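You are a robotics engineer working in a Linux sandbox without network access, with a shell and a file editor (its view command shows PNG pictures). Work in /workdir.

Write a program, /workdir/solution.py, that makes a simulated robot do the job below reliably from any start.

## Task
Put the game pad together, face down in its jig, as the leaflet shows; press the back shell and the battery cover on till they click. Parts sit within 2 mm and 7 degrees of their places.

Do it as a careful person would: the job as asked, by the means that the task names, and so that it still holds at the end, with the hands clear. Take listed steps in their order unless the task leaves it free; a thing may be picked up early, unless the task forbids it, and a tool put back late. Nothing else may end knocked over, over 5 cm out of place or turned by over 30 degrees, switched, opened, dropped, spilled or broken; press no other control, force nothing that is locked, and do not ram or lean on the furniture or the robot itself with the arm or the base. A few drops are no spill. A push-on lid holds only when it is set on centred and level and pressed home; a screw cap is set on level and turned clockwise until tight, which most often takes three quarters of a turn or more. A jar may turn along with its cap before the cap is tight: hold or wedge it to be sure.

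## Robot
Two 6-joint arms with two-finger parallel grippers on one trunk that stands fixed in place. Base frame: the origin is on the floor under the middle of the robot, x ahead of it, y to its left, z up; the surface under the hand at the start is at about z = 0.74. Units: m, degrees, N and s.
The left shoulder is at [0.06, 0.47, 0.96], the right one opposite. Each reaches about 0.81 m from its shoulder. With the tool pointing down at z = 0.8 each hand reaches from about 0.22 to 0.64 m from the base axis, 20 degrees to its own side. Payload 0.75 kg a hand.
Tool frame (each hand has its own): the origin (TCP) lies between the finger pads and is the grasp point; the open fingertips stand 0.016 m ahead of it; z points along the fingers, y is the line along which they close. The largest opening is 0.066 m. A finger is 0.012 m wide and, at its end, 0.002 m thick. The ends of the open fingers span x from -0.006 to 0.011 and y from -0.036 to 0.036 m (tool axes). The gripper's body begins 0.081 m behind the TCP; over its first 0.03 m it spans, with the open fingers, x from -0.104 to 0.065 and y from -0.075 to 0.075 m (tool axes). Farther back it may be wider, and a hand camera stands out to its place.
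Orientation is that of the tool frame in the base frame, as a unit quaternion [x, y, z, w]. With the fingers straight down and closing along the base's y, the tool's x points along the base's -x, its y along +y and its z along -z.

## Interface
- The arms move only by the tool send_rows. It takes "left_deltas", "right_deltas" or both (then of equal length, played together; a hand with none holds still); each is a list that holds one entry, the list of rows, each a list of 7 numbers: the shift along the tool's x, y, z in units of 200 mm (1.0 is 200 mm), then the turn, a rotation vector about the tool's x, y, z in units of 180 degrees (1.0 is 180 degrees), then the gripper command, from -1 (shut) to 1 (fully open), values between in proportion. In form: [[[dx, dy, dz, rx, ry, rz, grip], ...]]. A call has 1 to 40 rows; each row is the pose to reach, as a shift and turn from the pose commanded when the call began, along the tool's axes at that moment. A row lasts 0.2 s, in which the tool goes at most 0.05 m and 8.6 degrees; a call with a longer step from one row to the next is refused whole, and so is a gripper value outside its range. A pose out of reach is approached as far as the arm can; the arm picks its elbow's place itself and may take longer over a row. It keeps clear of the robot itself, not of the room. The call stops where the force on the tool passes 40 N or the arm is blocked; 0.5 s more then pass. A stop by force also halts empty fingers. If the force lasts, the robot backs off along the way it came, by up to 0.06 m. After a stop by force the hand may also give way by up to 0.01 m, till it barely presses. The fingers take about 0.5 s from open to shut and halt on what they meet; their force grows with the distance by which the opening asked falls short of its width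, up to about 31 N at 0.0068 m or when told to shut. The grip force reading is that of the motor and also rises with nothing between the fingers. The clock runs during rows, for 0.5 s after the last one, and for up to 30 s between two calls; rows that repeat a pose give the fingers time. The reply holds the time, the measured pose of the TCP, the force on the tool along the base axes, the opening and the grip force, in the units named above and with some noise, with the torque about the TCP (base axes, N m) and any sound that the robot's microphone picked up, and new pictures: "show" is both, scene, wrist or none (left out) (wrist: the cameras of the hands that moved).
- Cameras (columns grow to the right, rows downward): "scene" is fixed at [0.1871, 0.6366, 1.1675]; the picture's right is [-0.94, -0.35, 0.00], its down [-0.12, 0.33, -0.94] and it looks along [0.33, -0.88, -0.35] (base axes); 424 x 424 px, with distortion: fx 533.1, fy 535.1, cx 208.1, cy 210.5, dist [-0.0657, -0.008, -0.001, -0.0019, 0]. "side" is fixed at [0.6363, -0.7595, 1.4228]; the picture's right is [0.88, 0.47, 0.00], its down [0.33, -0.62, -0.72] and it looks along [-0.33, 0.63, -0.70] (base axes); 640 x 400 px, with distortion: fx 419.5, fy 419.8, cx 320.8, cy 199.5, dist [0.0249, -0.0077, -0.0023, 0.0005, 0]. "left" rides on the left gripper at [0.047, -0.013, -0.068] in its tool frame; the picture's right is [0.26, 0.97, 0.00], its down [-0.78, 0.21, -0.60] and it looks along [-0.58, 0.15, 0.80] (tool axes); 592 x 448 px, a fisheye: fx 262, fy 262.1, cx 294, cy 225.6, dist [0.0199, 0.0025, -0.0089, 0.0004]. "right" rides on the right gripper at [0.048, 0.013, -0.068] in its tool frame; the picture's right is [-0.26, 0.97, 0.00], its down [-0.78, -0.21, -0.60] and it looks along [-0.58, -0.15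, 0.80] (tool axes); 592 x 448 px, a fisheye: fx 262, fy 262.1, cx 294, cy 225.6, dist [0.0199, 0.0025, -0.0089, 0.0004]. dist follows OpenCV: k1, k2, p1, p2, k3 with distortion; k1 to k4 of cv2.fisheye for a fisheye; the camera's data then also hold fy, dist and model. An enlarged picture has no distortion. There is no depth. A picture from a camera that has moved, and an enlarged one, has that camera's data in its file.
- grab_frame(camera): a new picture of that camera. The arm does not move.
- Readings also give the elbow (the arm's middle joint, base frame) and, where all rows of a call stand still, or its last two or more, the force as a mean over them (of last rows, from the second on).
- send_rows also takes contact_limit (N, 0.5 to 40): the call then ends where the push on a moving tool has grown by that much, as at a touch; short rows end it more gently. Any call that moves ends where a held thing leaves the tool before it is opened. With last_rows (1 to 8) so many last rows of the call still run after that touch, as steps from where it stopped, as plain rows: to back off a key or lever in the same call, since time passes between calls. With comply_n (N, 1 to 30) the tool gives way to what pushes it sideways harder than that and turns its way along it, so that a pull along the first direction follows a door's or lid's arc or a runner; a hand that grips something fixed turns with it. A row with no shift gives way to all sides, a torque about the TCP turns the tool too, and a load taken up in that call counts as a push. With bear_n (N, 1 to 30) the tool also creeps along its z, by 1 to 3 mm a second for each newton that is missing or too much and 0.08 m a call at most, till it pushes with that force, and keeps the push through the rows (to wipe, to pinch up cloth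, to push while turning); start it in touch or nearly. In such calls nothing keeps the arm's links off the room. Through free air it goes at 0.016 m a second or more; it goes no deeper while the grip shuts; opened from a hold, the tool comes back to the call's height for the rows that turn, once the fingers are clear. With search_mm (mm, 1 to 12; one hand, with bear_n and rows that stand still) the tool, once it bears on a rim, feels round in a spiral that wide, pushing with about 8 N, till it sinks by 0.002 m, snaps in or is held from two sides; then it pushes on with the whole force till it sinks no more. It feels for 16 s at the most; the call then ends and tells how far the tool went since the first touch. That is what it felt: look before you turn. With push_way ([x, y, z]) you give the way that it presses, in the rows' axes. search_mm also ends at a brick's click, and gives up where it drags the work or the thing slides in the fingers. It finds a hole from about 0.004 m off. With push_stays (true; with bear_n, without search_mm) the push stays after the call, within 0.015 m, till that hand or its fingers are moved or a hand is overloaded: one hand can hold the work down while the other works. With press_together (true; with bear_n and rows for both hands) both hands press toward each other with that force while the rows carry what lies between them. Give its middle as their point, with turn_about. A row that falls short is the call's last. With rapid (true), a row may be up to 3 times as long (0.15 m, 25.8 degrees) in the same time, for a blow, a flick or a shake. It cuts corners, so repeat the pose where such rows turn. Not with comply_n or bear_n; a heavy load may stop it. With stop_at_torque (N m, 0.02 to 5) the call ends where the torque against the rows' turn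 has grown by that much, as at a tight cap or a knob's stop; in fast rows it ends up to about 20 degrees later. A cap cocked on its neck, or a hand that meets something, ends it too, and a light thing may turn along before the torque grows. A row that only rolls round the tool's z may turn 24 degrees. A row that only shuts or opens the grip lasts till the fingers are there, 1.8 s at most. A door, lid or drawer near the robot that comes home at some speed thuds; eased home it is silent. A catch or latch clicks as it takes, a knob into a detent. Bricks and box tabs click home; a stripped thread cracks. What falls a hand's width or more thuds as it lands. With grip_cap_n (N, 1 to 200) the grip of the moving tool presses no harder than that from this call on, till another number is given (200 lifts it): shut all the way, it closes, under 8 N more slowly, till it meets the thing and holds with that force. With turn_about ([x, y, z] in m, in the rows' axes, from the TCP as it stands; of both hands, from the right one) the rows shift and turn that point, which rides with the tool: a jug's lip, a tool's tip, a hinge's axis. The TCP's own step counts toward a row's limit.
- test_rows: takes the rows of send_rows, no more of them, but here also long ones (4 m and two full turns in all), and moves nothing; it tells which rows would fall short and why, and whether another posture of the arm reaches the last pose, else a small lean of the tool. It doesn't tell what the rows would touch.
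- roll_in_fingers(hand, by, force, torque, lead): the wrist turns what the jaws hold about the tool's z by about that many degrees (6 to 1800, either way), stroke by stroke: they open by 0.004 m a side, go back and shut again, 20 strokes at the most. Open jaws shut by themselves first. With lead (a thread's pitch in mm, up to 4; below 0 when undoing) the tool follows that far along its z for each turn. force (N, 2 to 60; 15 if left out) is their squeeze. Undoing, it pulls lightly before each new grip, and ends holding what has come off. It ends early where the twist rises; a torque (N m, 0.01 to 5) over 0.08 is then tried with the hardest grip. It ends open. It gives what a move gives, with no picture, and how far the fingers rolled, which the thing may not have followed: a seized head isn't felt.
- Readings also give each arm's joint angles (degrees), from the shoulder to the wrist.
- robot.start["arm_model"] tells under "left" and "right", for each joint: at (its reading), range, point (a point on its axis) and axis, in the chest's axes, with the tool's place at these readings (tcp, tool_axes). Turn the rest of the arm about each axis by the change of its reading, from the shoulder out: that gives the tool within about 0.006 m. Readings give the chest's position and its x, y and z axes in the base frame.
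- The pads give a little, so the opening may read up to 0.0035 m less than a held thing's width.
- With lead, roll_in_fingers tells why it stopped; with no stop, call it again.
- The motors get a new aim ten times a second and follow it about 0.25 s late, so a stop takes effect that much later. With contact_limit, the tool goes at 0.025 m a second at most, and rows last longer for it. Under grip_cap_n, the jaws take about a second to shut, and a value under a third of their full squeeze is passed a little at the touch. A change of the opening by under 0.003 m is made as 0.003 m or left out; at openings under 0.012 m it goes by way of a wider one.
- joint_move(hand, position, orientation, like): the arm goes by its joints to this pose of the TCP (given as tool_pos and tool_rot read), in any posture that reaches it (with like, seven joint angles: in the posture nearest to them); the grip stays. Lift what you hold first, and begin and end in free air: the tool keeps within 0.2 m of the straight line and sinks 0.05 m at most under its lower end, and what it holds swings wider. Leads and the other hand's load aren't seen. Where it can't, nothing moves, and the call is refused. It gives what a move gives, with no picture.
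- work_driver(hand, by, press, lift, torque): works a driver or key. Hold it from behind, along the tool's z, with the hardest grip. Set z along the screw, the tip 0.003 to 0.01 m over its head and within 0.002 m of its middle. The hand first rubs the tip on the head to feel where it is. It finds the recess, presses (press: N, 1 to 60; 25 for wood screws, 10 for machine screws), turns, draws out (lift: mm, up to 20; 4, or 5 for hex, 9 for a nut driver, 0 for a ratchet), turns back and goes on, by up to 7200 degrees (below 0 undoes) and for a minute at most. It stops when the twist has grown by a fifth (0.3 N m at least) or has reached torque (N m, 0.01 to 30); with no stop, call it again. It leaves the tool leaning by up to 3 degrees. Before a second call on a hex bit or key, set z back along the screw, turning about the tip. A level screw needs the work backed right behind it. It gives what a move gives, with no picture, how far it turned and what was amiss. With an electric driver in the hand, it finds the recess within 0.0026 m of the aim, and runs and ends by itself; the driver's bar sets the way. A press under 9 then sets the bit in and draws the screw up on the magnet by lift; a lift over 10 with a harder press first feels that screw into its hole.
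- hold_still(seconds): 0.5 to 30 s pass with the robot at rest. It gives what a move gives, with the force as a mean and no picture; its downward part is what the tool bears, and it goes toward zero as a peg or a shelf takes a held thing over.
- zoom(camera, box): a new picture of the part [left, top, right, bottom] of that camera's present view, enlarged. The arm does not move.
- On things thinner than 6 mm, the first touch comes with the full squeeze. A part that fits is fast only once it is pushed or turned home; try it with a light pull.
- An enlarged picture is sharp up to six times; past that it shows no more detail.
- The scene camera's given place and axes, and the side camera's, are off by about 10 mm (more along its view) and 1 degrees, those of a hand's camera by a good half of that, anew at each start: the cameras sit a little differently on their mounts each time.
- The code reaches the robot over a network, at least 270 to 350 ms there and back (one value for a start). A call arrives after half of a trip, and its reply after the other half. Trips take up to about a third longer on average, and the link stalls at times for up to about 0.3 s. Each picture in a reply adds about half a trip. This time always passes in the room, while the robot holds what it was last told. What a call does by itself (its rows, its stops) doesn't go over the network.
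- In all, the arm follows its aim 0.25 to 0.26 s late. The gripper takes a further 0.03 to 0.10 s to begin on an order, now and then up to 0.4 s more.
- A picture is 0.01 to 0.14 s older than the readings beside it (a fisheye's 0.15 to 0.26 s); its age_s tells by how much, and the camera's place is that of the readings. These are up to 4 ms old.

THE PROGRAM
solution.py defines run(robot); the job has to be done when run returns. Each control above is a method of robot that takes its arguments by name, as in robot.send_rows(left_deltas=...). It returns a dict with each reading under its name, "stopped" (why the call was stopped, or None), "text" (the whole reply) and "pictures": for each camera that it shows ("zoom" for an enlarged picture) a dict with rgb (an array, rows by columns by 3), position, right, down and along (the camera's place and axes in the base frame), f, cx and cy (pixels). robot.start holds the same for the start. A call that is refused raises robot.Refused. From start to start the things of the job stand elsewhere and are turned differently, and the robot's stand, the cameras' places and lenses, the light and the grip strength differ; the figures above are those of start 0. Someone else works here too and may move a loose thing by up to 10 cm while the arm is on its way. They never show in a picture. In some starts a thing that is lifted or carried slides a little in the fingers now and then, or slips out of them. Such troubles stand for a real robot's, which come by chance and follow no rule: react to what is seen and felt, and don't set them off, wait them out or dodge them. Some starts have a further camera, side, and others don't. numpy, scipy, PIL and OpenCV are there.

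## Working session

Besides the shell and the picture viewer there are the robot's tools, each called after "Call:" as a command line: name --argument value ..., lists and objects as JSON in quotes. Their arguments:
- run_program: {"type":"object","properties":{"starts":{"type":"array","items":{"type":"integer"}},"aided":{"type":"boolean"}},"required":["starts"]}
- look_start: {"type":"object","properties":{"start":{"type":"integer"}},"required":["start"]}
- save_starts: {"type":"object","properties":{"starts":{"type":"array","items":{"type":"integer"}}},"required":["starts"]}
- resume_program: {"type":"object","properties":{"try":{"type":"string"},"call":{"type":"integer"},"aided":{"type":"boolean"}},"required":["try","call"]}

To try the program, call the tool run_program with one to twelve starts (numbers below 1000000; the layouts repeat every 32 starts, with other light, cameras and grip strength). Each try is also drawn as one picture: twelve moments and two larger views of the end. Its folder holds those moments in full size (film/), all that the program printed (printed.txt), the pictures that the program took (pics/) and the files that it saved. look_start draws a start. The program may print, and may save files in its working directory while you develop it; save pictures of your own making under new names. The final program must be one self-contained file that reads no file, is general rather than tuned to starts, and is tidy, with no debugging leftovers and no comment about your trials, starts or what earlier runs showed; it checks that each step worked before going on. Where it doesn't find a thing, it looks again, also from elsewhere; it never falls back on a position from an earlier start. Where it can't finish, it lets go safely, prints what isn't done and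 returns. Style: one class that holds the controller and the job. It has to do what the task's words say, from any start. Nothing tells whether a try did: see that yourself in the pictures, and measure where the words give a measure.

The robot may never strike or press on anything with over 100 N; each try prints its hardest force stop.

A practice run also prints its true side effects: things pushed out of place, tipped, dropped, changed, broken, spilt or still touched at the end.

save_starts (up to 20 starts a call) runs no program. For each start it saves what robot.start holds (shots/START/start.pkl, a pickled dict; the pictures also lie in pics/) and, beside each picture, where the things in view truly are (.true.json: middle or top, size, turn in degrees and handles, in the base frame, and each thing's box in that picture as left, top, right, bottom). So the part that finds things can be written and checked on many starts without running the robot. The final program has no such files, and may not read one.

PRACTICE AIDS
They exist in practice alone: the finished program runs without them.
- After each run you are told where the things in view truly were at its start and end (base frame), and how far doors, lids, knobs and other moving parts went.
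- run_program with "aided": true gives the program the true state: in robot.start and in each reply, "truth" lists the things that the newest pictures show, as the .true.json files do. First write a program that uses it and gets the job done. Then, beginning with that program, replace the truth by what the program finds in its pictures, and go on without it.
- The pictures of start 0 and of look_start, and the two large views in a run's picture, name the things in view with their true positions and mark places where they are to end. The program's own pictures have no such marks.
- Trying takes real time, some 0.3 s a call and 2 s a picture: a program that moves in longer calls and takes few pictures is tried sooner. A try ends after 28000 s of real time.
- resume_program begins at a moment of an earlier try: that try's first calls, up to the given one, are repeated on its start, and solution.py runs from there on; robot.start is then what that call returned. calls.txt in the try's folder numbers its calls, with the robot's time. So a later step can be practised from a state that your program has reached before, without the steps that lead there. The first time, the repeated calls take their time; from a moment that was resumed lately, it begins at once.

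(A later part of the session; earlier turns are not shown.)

```bash
cd /workdir && sed -n 420,760p core.py
```

```text
                         for share in (1 - np.cos(np.linspace(0, np.pi, count + 1)[1:])) / 2])

    def route(self, arm, waypoints, pace):
        """Joint angles along straight lines through the hand poses."""
        path = [arm.q]
        for start, end in zip([self.hand_pose(arm), *waypoints], waypoints):
            for hand in self.line(arm, start, end, pace):
                q = self.joints_for(arm, hand, path[-1])
                path += list(np.linspace(path[-1], q, int(np.abs(q - path[-1]).max() / 0.2) + 2)[1:])
        return path

    def follow(self, arm, path, touching):
        """Take the joints along a path.

        The aim leads each joint by its friction. At the end it goes to the middle of the dead
        band, where the joint does not creep. Free moves also refine the dead band's model.
        """
        aims, lead = [], np.zeros(6)
        for before, q in zip(path, path[1:]):
            sag, band = self.dead_band(arm, q)
            lead = np.clip(lead + 15 * (q - before), -band, band)
            if not aims:
                aims.append(before - sag + 0.8 * lead)
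            aims.append(q - sag + lead)
        aims += [aims[-1], path[-1] - sag]
        reply = self.send(arm, [self.forward(arm, q)[0] for q in aims])
        if not touching and not reply['stopped']:
            miss = np.clip(arm.q - path[-1], -0.006, 0.006)
            arm.bias += 0.15 * miss
            arm.slack = np.clip(arm.slack - 0.05 * miss * lead / band, -0.001, 0.003)
        return reply

    def move(self, arm, *waypoints, pace=35, touching=False):
        return self.follow(arm, self.route(arm, waypoints, pace), touching)

    def creep(self, arm, goal, point, joints, touching=False, stir=0, drift=(0, 0)):
        """Make a small move with only some joints, while friction holds the others.

        The point that rides with the hand goes where the goal pose has it; the wrist alone cannot
        set its height. With stir, the wrist then feels round in a spiral, out to that radius and
        back, and makes up for the drift that the soft arm shows when it presses on something.
        """
        hand = self.hand_pose(arm)
        now = apply(hand @ inv(goal), point)
        tool, jacobian = self.forward(arm, arm.q + arm.errors[:6])
        jacobian[:3] += np.cross(jacobian[3:].T, now - tool[:3, 3]).T

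        def turns(change, moving):
            weights = np.array([1, 1, SHOULDER in moving, 12, 12, 60])
            return np.eye(6)[:, moving] @ np.linalg.pinv((jacobian[:, moving].T * weights).T) @ (change * weights)

        end = arm.q + turns(np.r_[point - now, hand[:3, :3] @ difference(hand, goal)[3:]], joints)
        path = list(np.linspace(arm.q, end, int(norm(point - now) / 1.5) + 2))
        if stir:
            turn = np.arange(32) / 8
            spiral = stir * np.interp(turn, (0, 1.5, 4), (0.3, 1, 0.1)) * np.exp(2j * np.pi * turn) - complex(*drift)
            path += [end + turns(np.r_[spot.real, spot.imag, np.zeros(4)], WRIST) for spot in spiral]
        return self.follow(arm, path, touching)

    def raised(self, arm, hand, height):
        """The hand pose lifted to that height above the table, and drawn in as far as the arm's length requires."""
        lifted = flat(z=max(0, self.table + height - hand[2, 3])) @ hand
        excess = max(0, self.reach(arm, lifted) - max(self.reach(arm, hand), MAX_REACH))
        inward = (arm.shoulder - hand[:3, 3])[:2]
        return flat(*excess * inward / norm(inward)) @ lifted

    def travel(self, arm, goal, height=CROSSING):
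        """Go to a pose, crossing the table with the fingertips at least that far above it.

        Where the wrist cannot swing straight round, it takes an easy posture on the way.
        """
        here = self.hand_pose(arm)
        if norm((goal - here)[:2, 3]) < 15 and norm(difference(here, goal)[3:]) < 0.2:
            height = max(here[2, 3], goal[2, 3]) - self.table
        start, end = (self.raised(arm, hand, height) for hand in (here, goal))
        try:
            self.move(arm, start, end, goal)
        except Unreachable:
            middle = self.easiest_hand((start + end)[:3, 3] / 2 + (0, 0, 50), 0, [arm])[1]
            self.move(arm, start, middle, end, goal)

    def set_grip(self, arm, opening, **options):
        arm.grip = float(np.clip(opening, 0, FULL_OPENING))
        self.send(arm, [arm.aim], **options)

    def park(self, arm):
        self.travel(arm, downward((310, arm.side * 330, self.table + 190), 0, 0), 130)

    # ------------------------------------------------------------------------ pictures

    def photograph(self, arm, points=None):
        """A picture from the hand camera: the whole view, or enlarged round the given points."""
        if points is None:
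            picture = self.robot.grab_frame(camera=arm.name)['pictures'][arm.name]
        else:
            wide = self.robot.start['pictures'][arm.name]
            height, width = wide['rgb'].shape[:2]
            pixels = self.project(Record(lens=wide), apply(inv(self.camera_pose(arm, arm.q)), points))
            low, high = np.clip([pixels.min(0), pixels.max(0)], (60, 0), (width - 60, height))
            half = np.clip((high - low).max() / 2, 50, height / 2 - 20)
            centre = np.clip((low + high) / 2, half, np.subtract((width, height), half))
            box = [int(value) for value in np.r_[centre - half, centre + half]]
            picture = self.robot.zoom(camera=arm.name, box=box)['pictures']['zoom']
        return Record(arm=arm, q=arm.q, opening=arm.opening, lens=picture, rgb=picture['rgb'].astype(np.float32))

    @staticmethod
    def project(view, points):
        """The pixels of points that are given in the camera's frame."""
        lens = view.lens
        if lens.get('model') == 'fisheye':
            radius = np.maximum(norm(points[..., :2], axis=-1), 1e-9)
            angle = np.arctan2(radius, points[..., 2])
            scale = angle * np.polyval([*lens['dist'][::-1], 1], angle ** 2) / radius
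        else:
            scale = 1 / np.maximum(points[..., 2], 1e-3)
        return points[..., :2] * scale[..., None] * lens['f'] + (lens['cx'], lens['cy'])

    @staticmethod
    def sample(image, pixels, border=cv2.BORDER_REPLICATE):
        return cv2.remap(image, pixels.astype(np.float32), None, cv2.INTER_LINEAR, borderMode=border)

    @staticmethod
    def tints(rgb, blur=1.0):
        """The logarithms of red over green, of blue over green and of the brightness."""
        levels = np.log(cv2.GaussianBlur(rgb, (0, 0), blur) + 4)
        return np.dstack([levels[..., 0] - levels[..., 1], levels[..., 2] - levels[..., 1], levels.mean(2)])

    @staticmethod
    def commonest_tint(tints):
        """The tint that prevails among the bright pixels, which is the table's."""
        bright = tints[tints[:, 2] > np.percentile(tints[:, 2], 90) - 0.6]
        tint = np.median(bright, axis=0)
        for _ in range(5):
            tint = np.median(bright[norm(bright[:, :2] - tint[:2], axis=1) < 0.06], axis=0)
        return tint

    @staticmethod
    def colour_map(tints, colour):
        """How well each pixel matches a colour, from 0 to 1. The tints are relative to the table's."""
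        red, blue, light = np.moveaxis(tints, 2, 0)
        warm = red - blue
        return {
            'table': lambda: ramp(np.hypot(red, blue), 0.05, 0.03) * ramp(light, -0.7, -0.5),
            'teal': lambda: ramp(red, -0.07, -0.16) * ramp(blue - 0.25 * red, -0.05, 0),
            'green': lambda: ramp(red, -0.04, -0.14) * ramp(blue - 0.25 * red, -0.02, -0.07),
            'orange': lambda: ramp(red, 0.16, 0.26) * ramp(red + 0.7 * blue, 0.04, 0.1),
            'yellow': lambda: ramp(blue, -0.18, -0.3) * ramp(red + 0.6 * blue, 0, -0.05),
            'cream': lambda: ramp(warm + 0.4 * light.clip(0), 0.11, 0.17) * ramp(warm, 0.45, 0.35) * ramp(red, 0, 0.04),
            'white': lambda: ramp(red, 0.015, 0.035) * ramp(warm, 0.25, 0.15) * ramp(light, -0.5, -0.3),
            'dark': lambda: (ramp(light - 12 * red.clip(0, 0.05), -0.7, -0.85) * ramp(red, -0.14, -0.05)
                             * ramp(warm, 0.35, 0.2)),
        }[colour]().astype(np.float32)

    # ------------------------------------------------------------------------ fitting shapes to pictures

    @staticmethod
    def fingers(opening, length=60, margin=0.0):
        """The ends of both fingers, as bodies in the hand's frame."""
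        corners = []
        for back in (-margin, length):
            near, far = 5.03 + 0.194 * back + margin, -5.03 - 0.342 * back - margin
            inner = opening / 2 - 0.08 + 0.095 * back - margin
            outer = opening / 2 + 1.42 + 0.459 * back + margin
            corners += [(x, y, -back) for x in (near, far) for y in (inner, outer)]
        return [solid(np.multiply(corners, (1, side, 1))) for side in (1, -1)]

    @staticmethod
    def hidden(body, eye, points, behind=False):
        """Which points the body hides from the eye; with behind, also those that it stands behind."""
        normals, offsets = body.planes[:, :3], body.planes[:, 3] + 0.05
        slopes = (points - eye) @ normals.T
        crossings = -(normals @ eye + offsets) / np.where(np.abs(slopes) < 1e-9, 1e-9, slopes)
        enter = np.where(slopes < 0, crossings, 0).max(1)
        leave = np.where(slopes >= 0, crossings, np.inf).min(1)
        return enter < (leave if behind else np.minimum(leave, 1))

    def visible_edges(self, view, shape, placed, obstacles):
        """Points on the shape's edges that the camera sees at that pose in its frame.

        Returns the points, their pixels, the edges' normals in the picture (pointing away from
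        the part's colour) and their types: 0 for an outline, 1 for a mark, 2 for a crease.
        """
        loops = []
        for body in shape.solids:
            rays = apply(placed, body.points)
            image = np.float32(rays[:, :2] / rays[:, 2:].clip(1))
            loops.append((body.points[cv2.convexHull(image, clockwise=True, returnPoints=False)[:, 0]], 0))
        loops += [(loop[::-1], 1) for loop in shape.marks] + [(loop, 2) for loop in shape.creases]
        points, ahead, types = [], [], []
        for loop, kind in loops:
            loop = np.vstack([loop, loop[:1]])
            along = np.r_[0, np.cumsum(norm(np.diff(loop, axis=0), axis=1))]
            places = np.linspace(0.03, along[-1], int(np.clip(along[-1] / 0.8, 12, 200)), endpoint=False)
            for target, offset in ((points, 0), (ahead, 0.02)):
                target.append(np.transpose([np.interp(places + offset, along, column) for column in loop.T]))
            types.append(np.full(len(places), kind))
        points, ahead, types = np.vstack(points), np.vstack(ahead), np.concatenate(types)
        in_camera = apply(placed, points)
        pixels = self.project(view, in_camera)
        tangents = self.project(view, apply(placed, ahead)) - pixels
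        normals = tangents[:, ::-1] * (-1, 1) / norm(tangents, axis=1)[:, None].clip(1e-9)
        seen = ((pixels > 4) & (pixels < np.subtract(view.rgb.shape[1::-1], 4))).all(1)
        for bodies, frame, behind in [(shape.solids, placed, False), *obstacles]:
            for body in bodies:
                if not body.hollow and seen.any():
                    seen[seen] = ~self.hidden(body, inv(frame)[:3, 3], apply(inv(frame), in_camera[seen]), behind)
        return points[seen], pixels[seen], normals[seen], types[seen]

    def edge_offsets(self, image, pixels, normals, radius):
        """How far along its normal each edge truly lies, in pixels, and how distinct it is."""
        offsets = np.linspace(-1.3, 1.3, 41) * radius[:, None]
        profiles = np.mean([self.sample(image, (pixels + side * normals[:, ::-1] * (1, -1))[:, None]
                                        + offsets[..., None] * normals[:, None]) for side in (-1.5, 0, 1.5)], axis=0)
        if image.ndim == 2:
            response = ndimage.correlate1d(profiles, np.r_[np.ones(5), 0, -np.ones(5)] / 5, axis=1).clip(0)
        else:
            slopes = norm(np.gradient(profiles, axis=1), axis=2) / (offsets[:, 1:2] - offsets[:, :1])
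            response = np.sqrt(slopes / 10)
        peaks = (response[:, 1:-1] >= response[:, 2:]) & (response[:, 1:-1] > response[:, :-2])
        nearness = np.exp(-(offsets / radius[:, None]) ** 2 * (0.5 if image.ndim == 2 else 1.0))
        scores = (response * nearness)[:, 1:-1] * peaks
        rows, best = np.arange(len(pixels)), scores.argmax(1) + 1
        before, top, after = (response[rows, best + i] for i in (-1, 0, 1))
        fraction = np.clip(0.5 * (before - after) / np.minimum(before - 2 * top + after, -1e-6), -1, 1)
        return offsets[rows, best] + fraction * 0.065 * radius, ramp(top, 0.2, 0.6) * (scores.max(1) > 0)

    def refine(self, view, shape, start, guess, covariance, stages, obstacles):
        """Pull a shape's pose onto the picture's edges, in stages of (image, search radius).

        Returns the pose, the share of edge points that match and how many more match than miss.
        """
        placed, prior = start, inv(covariance)
        for image, radius in stages:
            points, pixels, normals, types = self.visible_edges(view, shape, placed, obstacles)
            if len(points) < 15:
                return Record(pose=guess, match=0.0, support=-np.inf)
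            reach = np.maximum(radius * view.lens['f'] / apply(placed, points)[:, 2], 2.5)
            offsets, strength = self.edge_offsets(image, pixels, normals, reach)
            if image.ndim == 2:
                strength *= types <= (radius <= 4)
            strength *= min(1, (8 if radius > 1 else 50) / len(points))
            jacobian = np.transpose([((self.project(view, apply(placed @ step(change), points)) - pixels)
                                      * normals).sum(1) for change in np.eye(6) * 1e-4]) * 1e4
            noise, change, pull = np.maximum(reach / 5, 0.7), np.zeros(6), prior @ difference(guess, placed)
            for softness in (4, 2, 1, 1, 1):
                misses = (offsets - jacobian @ change) / noise
                weights = strength / (1 + (misses / softness) ** 2) / noise ** 2
                change = np.linalg.solve((jacobian.T * weights) @ jacobian + prior, jacobian.T @ (weights * offsets) - pull)
            placed = placed @ step(change)
        matched = (strength > 0.3 * strength.max()) & (np.abs(misses) < 1.5)
        change = difference(guess, placed)
        return Record(pose=placed, match=matched.mean(), support=(2 * matched - 1).sum() - change @ prior @ change / 2)

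    def fit(self, view, shape, colour, guess, covariance, obstacles=(), turns=(0,)):
        """Fit a shape to a picture, from a guess of its pose in the camera's frame.

        One search first follows the border of the part's colour, another only sharp edges. The
        better one is tried again at each of the turns (degrees) that the part may have. Besides
        what refine gives, the result tells how much of the part's top has the right colour.
        """
        tints = self.tints(view.rgb, 1.5)
        tints -= np.r_[view.arm.white[:2], np.percentile(tints[..., 2], 80)].astype(np.float32)
        colours = self.colour_map(tints, colour)
        edges = cv2.GaussianBlur(np.sqrt(view.rgb / view.rgb.mean() * 30000), (0, 0), 0.8)
        doubt = np.sqrt(np.diag(covariance))
        widest = min(3 * doubt[:3].max() + doubt[3:].max() * shape.size[0], 0.7 * shape.size[0])
        fine = [(edges, radius) for radius in (1.2, 0.8, 0.5, 0.35, 0.3)]
        searches = [[(colours, radius) for radius in (30, 15, 15, 8, 8, 4, 4, 2) if radius <= widest],
                    [(edges, radius) for radius in (4, 4, 2.5, 2) if radius <= widest]]
        best = max((self.refine(view, shape, guess, guess, covariance, stages, obstacles)
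                    for stages in [searches[0] + fine, searches[1] + fine, fine[1:]]), key=lambda result: result.support)
        others = [self.refine(view, shape, best.pose @ flat(yaw=turn), guess @ flat(yaw=turn), covariance, fine, obstacles)
                  for turn in turns[1:]]
        best = max([best, *others], key=lambda result: result.support)
        _, pixels, normals, types = self.visible_edges(view, shape, best.pose, obstacles)
        inside = (pixels - normals * 1.5 * view.lens['f'] / best.pose[2, 3])[types == 0]
        best.tone = 1.0
        if len(inside):
            rim, middle = self.sample(colours, np.array([inside, (inside + inside.mean(0)) / 2])).mean(1)
            best.tone = min(rim, middle + 0.15)
        return best

    def finger_obstacles(self, view):
        return [(self.fingers(view.opening, margin=0.8), view.arm.tips, True)]

    @staticmethod
    def corners(shape, margin):
        length, width, height = shape.size
        return np.vstack([outline(length + 2 * margin, width + 2 * margin, width / 4 + margin, z, corner_points=3)
                          for z in (-margin / 2, height + margin / 2)])

    # ------------------------------------------------------------------------ finding things on the table

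    def top_view(self, view, height):
        """The tints of a wide picture, laid flat on a level at that height above the table."""
        cells = np.moveaxis(np.indices(MAP_SIZE), 0, 2) + MAP_CORNER
        points = apply(inv(self.camera_pose(view.arm, view.q)), np.dstack([cells, np.full(MAP_SIZE, self.table + height)]))
        tints = self.tints(self.sample(view.rgb, self.project(view, points), cv2.BORDER_CONSTANT))
        if view.arm.white is None:
            view.arm.white = self.commonest_tint(self.tints(view.rgb)[60:260, 200:400].reshape(-1, 3))
        tints -= view.arm.white.astype(np.float32)
        bare = (np.hypot(tints[..., 0], tints[..., 1]) < 0.04) & (tints[..., 2] > -0.8)
        coarse = np.float32([np.where(bare, tints[..., 2], 0)[::4, ::4], bare[::4, ::4]])
        total, count = ndimage.gaussian_filter(coarse, (0, 6, 6))
        tints[..., 2] -= cv2.resize(total / (count + 1e-3), MAP_SIZE[::-1])
        return tints

    def detect(self, view, kinds):
        """Patches in a wide picture that have the colour and size of these kinds of part.

        A plausible one also has the expected details and lies on the bare table or on the rest.
        """
        tints = self.top_view(view, 8)
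        eye = self.camera_pose(view.arm, view.q)[:3, 3]
        table = self.colour_map(tints, 'table')
        ground, on_table = (np.zeros(MAP_SIZE), True) if self.mat is None else (self.ground_map(None), self.mat.any(1)[:, None])
        found = []
        for kind in kinds:
            shape, colour = SHAPES[KINDS[kind][0]], KINDS[kind][1]
            mask = ndimage.binary_opening((self.colour_map(tints, colour) > 0.5) & on_table, iterations=2)
            for contour in cv2.findContours(mask.astype(np.uint8), cv2.RETR_EXTERNAL, cv2.CHAIN_APPROX_NONE)[0]:
                (column, row), sides, angle = cv2.minAreaRect(contour)
                centre = np.add((row, column), MAP_CORNER)
                slant = norm(centre - eye[:2]) / (eye[2] - self.table)
                base = min(self.map_value(ground, centre), 40)
                size = (np.sort(sides)[::-1] + 1) * (1 - max(base - 8, 0) / (eye[2] - self.table))
                excess = (size - shape.size[:2]) / (5 + 0.09 * np.array(shape.size[:2]))
                excess /= np.where(excess > 0, 1 + slant, 1)
                fill = cv2.contourArea(contour) / max(sides[0] * sides[1], 1)
                if abs(excess[0]) > 1.3 or not -2.5 < excess[1] < 1.5 or fill < 0.45 or slant > 2:
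                    continue
                patch = cv2.drawContours(np.zeros(MAP_SIZE, np.uint8), [contour], 0, 1, -1)
                distance = cv2.distanceTransform(1 - patch, cv2.DIST_L2, 3)
                surround, beyond = (table[(distance > near) & (distance < near + 6)].mean() for near in (4, 28))
                pierced = (norm(np.argwhere(patch > mask) - (row, column), axis=1) > 25).sum() > 25
                light = tints[cv2.erode(patch, np.ones((9, 9))) > 0, 2]
                plausible = np.abs(excess).max() < 1 and fill > 0.6 and {
                    'rubber': len(light) and np.median(light) - light.min() > 0.5, 'board': True,
                    'front shell': pierced and beyond > 0.45 and surround < 0.65,
                    'back shell': surround > 0.45 and not pierced}.get(kind, surround > 0.45)
                if kind in ('rubber', 'board') and surround < 0.75:
```

```bash
cd /workdir && sed -n 760,1100p core.py
```

```text
                if kind in ('rubber', 'board') and surround < 0.75:
                    base = max(base, REST_HEIGHT)
                seen_at = base + (17 if kind == 'front shell' else 0.55 * shape.size[2])
                centre += (eye[:2] - centre) * (seen_at - 8) / (eye[2] - self.table - 8)
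                yaw = 90 - angle if sides[0] > sides[1] else -angle
                found.append(Record(kind=kind, shape=shape, colour=colour, pose=flat(*centre, self.table + base, yaw),
                                    plausible=plausible, doubt=slant + norm(excess) + 3 * (not plausible)))
        return found

    def front_shells(self, views):
        found = [part for view in views for part in self.detect(view, ['front shell']) if part.plausible]
        return sorted(found, key=lambda part: part.doubt)

    @staticmethod
    def same(part, other):
        """Whether two records stand for one thing."""
        return (other.colour == part.colour and (part.kind, other.kind) != ('cover', 'back shell')
                and norm((other.pose - part.pose)[:2, 3]) < 4 + other.shape.size[1] / 2)

    def unknown_parts(self, views, kinds):
        """What may be parts of these kinds in the wide pictures and is not yet known, the likeliest first."""
        found = []
        for part in sorted((part for view in views for part in self.detect(view, kinds)), key=lambda part: part.doubt):
            known = any(self.same(part, other) for other in self.fitted + self.parts + found)
            if not known and (self.mat is None or self.map_value(self.mat, part.pose[:3, 3])):
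                found.append(part)
        return found

    def overviews(self, arm, shift):
        """Wide pictures of the arm's side of the table, from places that are shifted forward and outward."""
        views = []
        for x, y, heading, tilt in [(350, 70, 25, 0), (440, 130, 10, 10), (440, 300, 0, 5), (350, 300, -5, 0)]:
            place = (x + shift[0], arm.side * (y + shift[1]), self.table + 170)
            self.travel(arm, downward(place, -arm.side * heading, tilt), 130)
            views.append(self.photograph(arm))
        return views

    def map_clutter(self, views):
        """Map the work area. What is not bare table stands low within it, and tall beyond the table's borders."""
        bare = np.max([self.colour_map(self.top_view(view, 0), 'table') for view in views], axis=0) > 0.5
        bare = ndimage.binary_opening(bare, iterations=3) | self.footprint(apply(self.shell.pose, outline(220, 105, 5, 0)))
        whole = bare.copy()
        for part in self.parts:
            raised = part.pose[2, 3] > self.table + 4
            patch = self.footprint(apply(part.pose, self.corners(part.shape, 35 if raised else 14)))
            whole |= patch & (part.shape.size[0] > 40)
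            bare |= patch & (not raised)
        labels = ndimage.label(whole)[0]
        whole = ndimage.binary_fill_holes(labels == np.bincount(labels[whole]).argmax())
        distances = norm(np.moveaxis(np.indices(MAP_SIZE), 0, 2) + MAP_CORNER - self.shell.pose[:2, 3], axis=2)
        low = ndimage.binary_opening(whole & ~bare, iterations=4)
        near_edge = np.flatnonzero(whole.sum(1) > 300)[0]
        whole[:near_edge + 20] = whole[near_edge + 20]
        self.mat = ndimage.binary_erosion(whole, iterations=10) & (distances < WORK_RADIUS)
        self.mat[:near_edge] = False
        whole[:near_edge + 20] = True
        self.clutter = np.clip(2.5 * ndimage.distance_transform_edt(~whole), (REST_HEIGHT - 2) * low, 130)

    def survey(self, views):
        """Note the loose parts and the clutter round the jig. Returns whether all the parts were seen."""
        self.parts, self.mat = [], None
        off_jig = self.height_map(None, 3) == 0
        self.parts = [part for part in self.unknown_parts(views, list(KINDS)[1:])
                      if part.plausible and self.map_value(off_jig, part.pose[:3, 3])]
        self.map_clutter(views)
        self.parts = [part for part in self.parts if self.map_value(self.mat, part.pose[:3, 3])]
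        return not Counter(task.kind for task in STEPS) - Counter(part.kind for part in self.parts)

    # ------------------------------------------------------------------------ calibration

    def measure_fingers(self, arm):
        """Find the fingertips in the camera's frame."""
        self.set_grip(arm, 30)
        shape = Record(size=(30, 30, 1), solids=self.fingers(arm.opening, length=45), marks=[], creases=[])
        ends = np.array([(x, y, z) for x in (-9, 9) for y in (-27, 27) for z in (6, -14)])
        view = self.photograph(arm, apply(self.hand_pose(arm), ends))
        result = self.fit(view, shape, 'dark', arm.tips, spread(5, 5, 5, 0.7, 0.7))
        self.set_grip(arm, FULL_OPENING)
        if result.match > 0.6:
            arm.tips = result.pose
        return result.match > 0.6

    def viewpoints(self, arm):
        """Hand poses, varied in heading and tilt, from which the camera sees the front shell."""
        centre = apply(self.shell.pose, np.array([0, 0, 17]))
        azimuth = np.degrees(self.bearings(arm, self.shell.pose)[0])
        camera = inv(arm.tips)
        ray = camera[:3, :3] @ (0, -0.28, 0.96)
        poses = []
        for turn, tilts, nearest in [(0, (25, 35, 45), 170), (45, (10, 25, 40), 190), (25, (35, 45), 280),
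                                     (-25, (40, 45), 200), (-45, (10, 25, 40), 190), (0, (0, 10, 20, 30), 200)]:
            options = [downward(centre, azimuth + turn, tilt) @ pose(-camera[:3, 3] - distance * ray)
                       for tilt in tilts for distance in range(nearest, nearest + 150, 25)]
            poses += [hand for hand in options if self.strain(arm, hand) < 8 and hand[0, 3] > 240][:1]
        return poses

    def solve_calibration(self):
        """Fit the errors of both arms, and the front shell's place, to all sightings of that shell."""
        doubts = np.tile(np.r_[np.radians([1, 1.2, 1.2, 2, 2, 4]), 5, 5, 5, np.radians([0.6] * 3)], 2)
        noise = np.repeat([0.5, np.radians(0.15)], 3)

        def residuals(values):
            errors, shell = dict(zip(('left', 'right'), values[:24].reshape(2, 12))), flat(*values[24:])
            misses = [difference(shell, self.camera_pose(arm, q, errors[arm.name]) @ seen) / noise
                      for arm, q, seen in self.sightings]
            return np.r_[np.ravel(misses), values[:24] / doubts, (values[26] - TABLE_HEIGHT) / 3]

        shell = self.shell.pose
        start = np.r_[self.arms[0].errors, self.arms[1].errors, shell[:3, 3], np.degrees(np.arctan2(shell[1, 0], shell[0, 0]))]
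        values = least_squares(residuals, start, x_scale=np.r_[doubts, 5, 5, 5, 1], loss='soft_l1', f_scale=2).x
        self.arms[0].errors, self.arms[1].errors = values[:24].reshape(2, 12)
        self.shell.pose, self.table = flat(*values[24:]), values[26]

    def calibrate(self, arm):
        """Learn the arm's errors by looking at the front shell from several sides."""
        count, shell = 0, self.shell
        for hand in self.viewpoints(arm) * 2:
            self.travel(arm, hand, 90)
            guess, doubt = shell.pose, spread(5, 5, 4, 1.5, 2)
            if count == 0:
                guess = (self.front_shells([self.photograph(arm)]) + [shell])[0].pose
                doubt = spread(7, 7, 8, 3, 4)
            view = self.photograph(arm, apply(guess, self.corners(shell.shape, 15)))
            camera = self.camera_pose(arm, view.q)
            result = self.fit(view, shell.shape, 'teal', inv(camera) @ guess, doubt, self.finger_obstacles(view), (0, 180))
            if result.match > 0.8:
                if not self.sightings:
                    shell.pose = camera @ result.pose
                self.sightings.append((arm, view.q, result.pose))
                self.solve_calibration()
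                count += 1
                if count == 6:
                    break
        if count < 3:
            raise RuntimeError(f'the {arm.name} camera does not get a clear view of the front shell')

    def prepare(self):
        """Look over the table, calibrate both arms and find the parts."""
        views = []
        for arm in self.arms:
            self.take_aim(arm)
            self.park(arm)
        for shift in VIEW_SHIFTS:
            for arm in self.arms:
                views += self.overviews(arm, shift)
            shells = self.front_shells(views)
            if shells:
                break
        else:
            raise RuntimeError('the front shell is not to be seen')
        self.shell = shells[0]
        for arm in self.arms:
            self.travel(arm, downward((400, arm.side * 170, self.table + 90), -arm.side * 50, 0), 90)
            self.measure_fingers(arm)
            self.calibrate(arm)
            self.park(arm)
        if not self.survey(views):
            for arm in self.arms:
                self.clear_way(arm)
                views += self.overviews(arm, VIEW_SHIFTS[1])
            self.survey(views)

    # ------------------------------------------------------------------------ planning

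    @staticmethod
    def map_cells(points):
        return np.clip(np.rint(points[..., :2] - MAP_CORNER).astype(int), 0, np.subtract(MAP_SIZE, 1))

    def map_value(self, layer, points):
        cells = self.map_cells(points)
        return layer[cells[..., 0], cells[..., 1]]

    def footprint(self, points):
        """The map's cells under the convex body round some points."""
        hull = cv2.convexHull(self.map_cells(points)[:, ::-1].astype(np.int32))
        return cv2.fillConvexPoly(np.zeros(MAP_SIZE, np.uint8), hull, 1) > 0

    def height_map(self, without, margin):
        """How high the jig and the parts but one stand above the table, widened by the margin."""
        heights = np.zeros(MAP_SIZE, np.float32)
        bodies = [apply(self.shell.pose, points) for points in JIG]
        others = [apply(part.pose, body.points) for part in self.fitted + self.parts if part is not without
                  for body in part.shape.solids]
        for index, points in enumerate(bodies + others):
            layer = self.footprint(points)
            top = points[:, 2].max() - self.table
            heights[layer] = top if index < len(bodies) else np.maximum(heights[layer], top)
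        return cv2.dilate(heights, disc(margin))

    def ground_map(self, without):
        """How high a part would lie that has fallen there."""
        return np.maximum(self.height_map(without, 0), self.clutter)

    def needed_lift(self, heights, hands, closed, opened, load=()):
        """How much higher the hand and the points of its load would have to be to touch nothing, between two openings."""
        back, across = np.reshape(np.meshgrid([0, 3, 7, 12, 20, 35, 60], np.linspace(0, 1, 5)), (2, -1))
        x = 5 + 0.194 * back - across * (10 + 0.536 * back)
        fingers = [(x, side * (opened / 2 + 1.5 + 0.46 * back), -back) for side in (1, -1)]
        fingers += [(x[back == 0], np.full(5, side * closed / 2), np.zeros(5)) for side in (1, -1)]
        body = [(x, y, z) for x in (-104, -50, 0, 65) for y in (-75, -35, 0, 35, 75) for z in (-97, -160, -240)]
        body += [(60, y, -80) for y in (-25, 0, 25)] + list(load)
        points = np.einsum('...ij,nj->...ni', hands[..., :3, :3], np.vstack([np.hstack(fingers).T, body])) + hands[..., None, :3, 3]
        return (self.map_value(heights, points) + self.table - points[..., 2]).max(-1)

    @staticmethod
    def grips(kind):
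        """The ways to hold a part: the hand's pose in the part's frame, and what speaks against each."""
        force, levels, sides = GRIPS[KINDS[kind][0]]
        grips = []
        for level in levels:
            for heading, width, shift in sides:
                for tilt in range(0, 45, 5):
                    ahead = shift - 5 + 0.12 * tilt + 5 * np.cos(np.radians(tilt))
                    hand = flat(yaw=heading) @ downward((ahead, 0, level + 5 * np.sin(np.radians(tilt))), 0, tilt)
                    cost = ((tilt - 10) / 15) ** 2 + (shift / 20) ** 2 + 3 * (level != levels[0]) + 8 * (width < 12)
                    grips.append(Record(hand=hand, width=width, level=level, force=force, cost=cost))
        return grips

    def crowding(self, part, hands, widths, gap, limit):
        """What speaks against hand poses for want of room; infinite if they need a lift over the limit."""
        widths = np.broadcast_to(widths, hands.shape[:-2])
        costs = np.zeros(widths.shape)
        maps = [self.height_map(part, margin) for margin in (1, 3, 6)] + [self.clutter]
        for width in np.unique(widths):
            chosen = widths == width
            tight, near, wide, tall = (self.needed_lift(heights, hands[chosen], width, min(width + gap, FULL_OPENING)).clip(0)
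                                       for heights in maps)
            costs[chosen] = np.where(tight > limit, np.inf, 0.5 * tight + 0.4 * near + 0.15 * wide + 0.3 * (tall - 2).clip(0))
        return costs

    def spare_places(self, part):
        """Poses on the bare table where the part can be laid down to be gripped anew."""
        free = ndimage.distance_transform_edt(self.mat & (self.height_map(part, 0) + self.clutter < 1))
        turns = [0] if part.shape is SHAPES['button'] else ALL_ROUND
        places = [flat(x, y, self.table, yaw) for x in range(270, 500, 20) for y in range(-280, 300, 20)
                  if self.map_value(free, np.array([x, y])) > part.shape.size[1] * 0.7 + 20 for yaw in turns]
        places = np.array(places).reshape(-1, 4, 4)
        rims = np.einsum('pij,nj->pni', places[:, :3, :3], outline(*part.shape.size[:2], 1, 0)) + places[:, None, :3, 3]
        return places[self.map_value(free, rims).min(1) > 12]

    def seats(self, task):
        return np.array([task.seat @ flat(yaw=turn) for turn in task.turns])

    def plan(self, part, task):
        """The best arm and grip for the part, and a spare place to take it to if it cannot go straight to its seat."""
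        if lean(part.pose) > TOPPLED:
            return self.plan_righting(part) if part.shape.size[0] < FULL_OPENING - PICK_GAP else None
        grips = self.grips(part.kind)
        hands, costs, widths, levels = (np.array([getattr(grip, name) for grip in grips]) for name in ('hand', 'cost', 'width', 'level'))
        raised = part.pose[2, 3] > self.table + 4
        picks = flat(z=0 if raised else self.table - part.pose[2, 3]) @ part.pose @ hands
        puts = self.base_of(task).pose @ self.seats(task)[:, None] @ hands
        pick_costs = costs + self.crowding(part, picks, widths, PICK_GAP, 1.5) + 30 * (raised & (levels == 0))
        put_costs = self.crowding(part, puts, widths, RELEASE_GAP, task.entry - 2.5)
        picking = np.array([pick_costs + self.strain(arm, picks) for arm in self.arms])
        putting = np.array([(put_costs + self.strain(arm, puts)).min(0) for arm in self.arms])
        direct = picking + putting
        arm, grip = np.unravel_index(direct.argmin(), direct.shape)
        best = Record(cost=direct.min(), arm=self.arms[arm], grip=grips[grip], spare=None)
        if best.cost > RELAY_COST:
            places = self.spare_places(part)
            resting = np.array([self.strain(arm, places[:, None] @ hands) for arm in self.arms])
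            first = resting + picking[:, None]
            second = resting + np.where(levels < 0, np.inf, costs + putting)[:, None]
            totals = first.min((0, 2), initial=np.inf) + second.min((0, 2), initial=np.inf) + RELAY_COST
            if totals.min(initial=np.inf) < best.cost:
                place = totals.argmin()
                arm, grip = np.unravel_index(first[:, place].argmin(), picking.shape)
                best = Record(cost=totals.min(), arm=self.arms[arm], grip=grips[grip], spare=places[place])
        return best if np.isfinite(best.cost) else None

    def plan_righting(self, part):
        """A plan to turn a toppled part as far toward upright as the wrist allows, and to lay it down so."""
        shape, force = part.shape, GRIPS[KINDS[part.kind][0]][0]
        width, round_part = shape.size[0], shape.size[0] == shape.size[1]
        axis = np.cross(part.pose[:3, 2], (0, 0, 1)) if round_part else part.pose[:3, 0]
        turns = ALL_ROUND if round_part and lean(part.pose) > 160 else (90, 270)
        centre, tilts = apply(part.pose, np.array([0, 0, 0.65 * shape.size[2]])), range(-35, 50, 5)
        picks = np.array([downward(centre, np.degrees(np.arctan2(axis[1], axis[0])) + turn, tilt) @ flat(z=2)
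                          for turn in turns for tilt in tilts])
        lifts = (self.needed_lift(self.height_map(part, 1), picks, width, width + PICK_GAP) + 1).clip(0)
        picks[:, 2, 3] += lifts
        pick_costs = np.where(lifts > 7, np.inf, lifts + self.crowding(part, picks, width, PICK_GAP, 1.5))
        spots = np.unique(self.spare_places(part)[:, :3, 3], axis=0)[::3] + (0, 0, 7)
        puts = np.array([[downward((0, 0, 0), heading, tilt) for heading in range(-150, 180, 30)] for tilt in tilts])
        puts = (np.array([pose(spot) for spot in spots])[:, None] @ puts[:, None]).reshape(len(tilts), -1, 4, 4)
        put_costs = self.crowding(part, puts, width, RELEASE_GAP, 0) + norm(puts[..., :3, 3] - centre, axis=-1) / 200
        leans = lean(puts[:, :1] @ inv(picks) @ part.pose)
        plans = []
        for arm in self.arms:
            putting = put_costs + self.strain(arm, puts)
            totals = leans / 2 + pick_costs + self.strain(arm, picks) + putting.min(1)[:, None]
            totals[leans > lean(part.pose) - 30] = np.inf
            tilt, pick = np.unravel_index(totals.argmin(), totals.shape)
            grip = Record(hand=inv(part.pose) @ picks[pick], width=width, level=None, force=force)
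            place = puts[tilt, putting[tilt].argmin()] @ inv(grip.hand)
            place[2, 3] += self.table - surface(shape, place)[:, 2].min()
            plans.append(Record(cost=totals.min(), arm=arm, grip=grip, spare=place))
        best = min(plans, key=lambda plan: plan.cost)
        return best if np.isfinite(best.cost) else None

    def best_seat(self, arm, part, task):
        """The turn of the seat that suits the part as it sits in the hand, or None if none does."""
        seats = self.seats(task)
        hands = self.base_of(task).pose @ seats @ inv(arm.held)
        costs = self.crowding(part, hands, arm.width, RELEASE_GAP, task.entry - 2) + self.strain(arm, hands, 12)
        return seats[costs.argmin()] if np.isfinite(costs.min()) else None

    def base_of(self, task):
        return next(part for part in [self.shell, *self.fitted] if part.kind == task.base)

    # ------------------------------------------------------------------------ close looks

    def cross_turn(self, view, placed, obstacles, doubt):
        """By how many degrees to turn the key so that the cross under its disc lies on sharp edges."""
        image = cv2.GaussianBlur(np.sqrt(view.rgb / view.rgb.mean() * 30000), (0, 0), 1.2).mean(2)
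        turns, scores = np.arange(-45, 45), []
        for turn in turns:
            points, pixels, normals, _ = self.visible_edges(view, SHAPES['key'], placed @ flat(yaw=turn), obstacles)
            low = points[:, 2] < 7.5
            scores.append(0)
            if low.any():
                levels = self.sample(image, pixels[low, None] + np.c_[-4:5:2] * normals[low, None])
                sharpness = np.abs(levels @ (0, -1, 0, 1, 0)) - np.abs(levels @ (-1, 1, 0, -1, 1))
                scores[-1] = (np.sqrt(sharpness.clip(0, 9)) - 1).sum()
        return turns[np.argmax(scores - np.minimum(np.radians(turns) ** 2 / doubt / 2, 8))]

    def surroundings(self, part, camera):
        """The bodies that may hide a part, with their poses in the camera's frame."""
        others = [other for other in [self.shell, *self.fitted, *self.parts]
                  if other is not part and norm(other.pose[:3, 3] - part.pose[:3, 3]) < 150]
        obstacles = [(other.shape.solids, inv(camera) @ other.pose, False) for other in others]
        if part is not self.shell:
            obstacles.append(([FLOOR], inv(camera) @ self.shell.pose, False))
        return obstacles

    def close_up(self, arm, part, margin):
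        return self.photograph(arm, apply(part.pose, self.corners(part.shape, margin)))

    def sight(self, view, part, guess, doubt, turns=(0,)):
        """Fit a part to a picture. The guess and the result's pose are in the base frame."""
```

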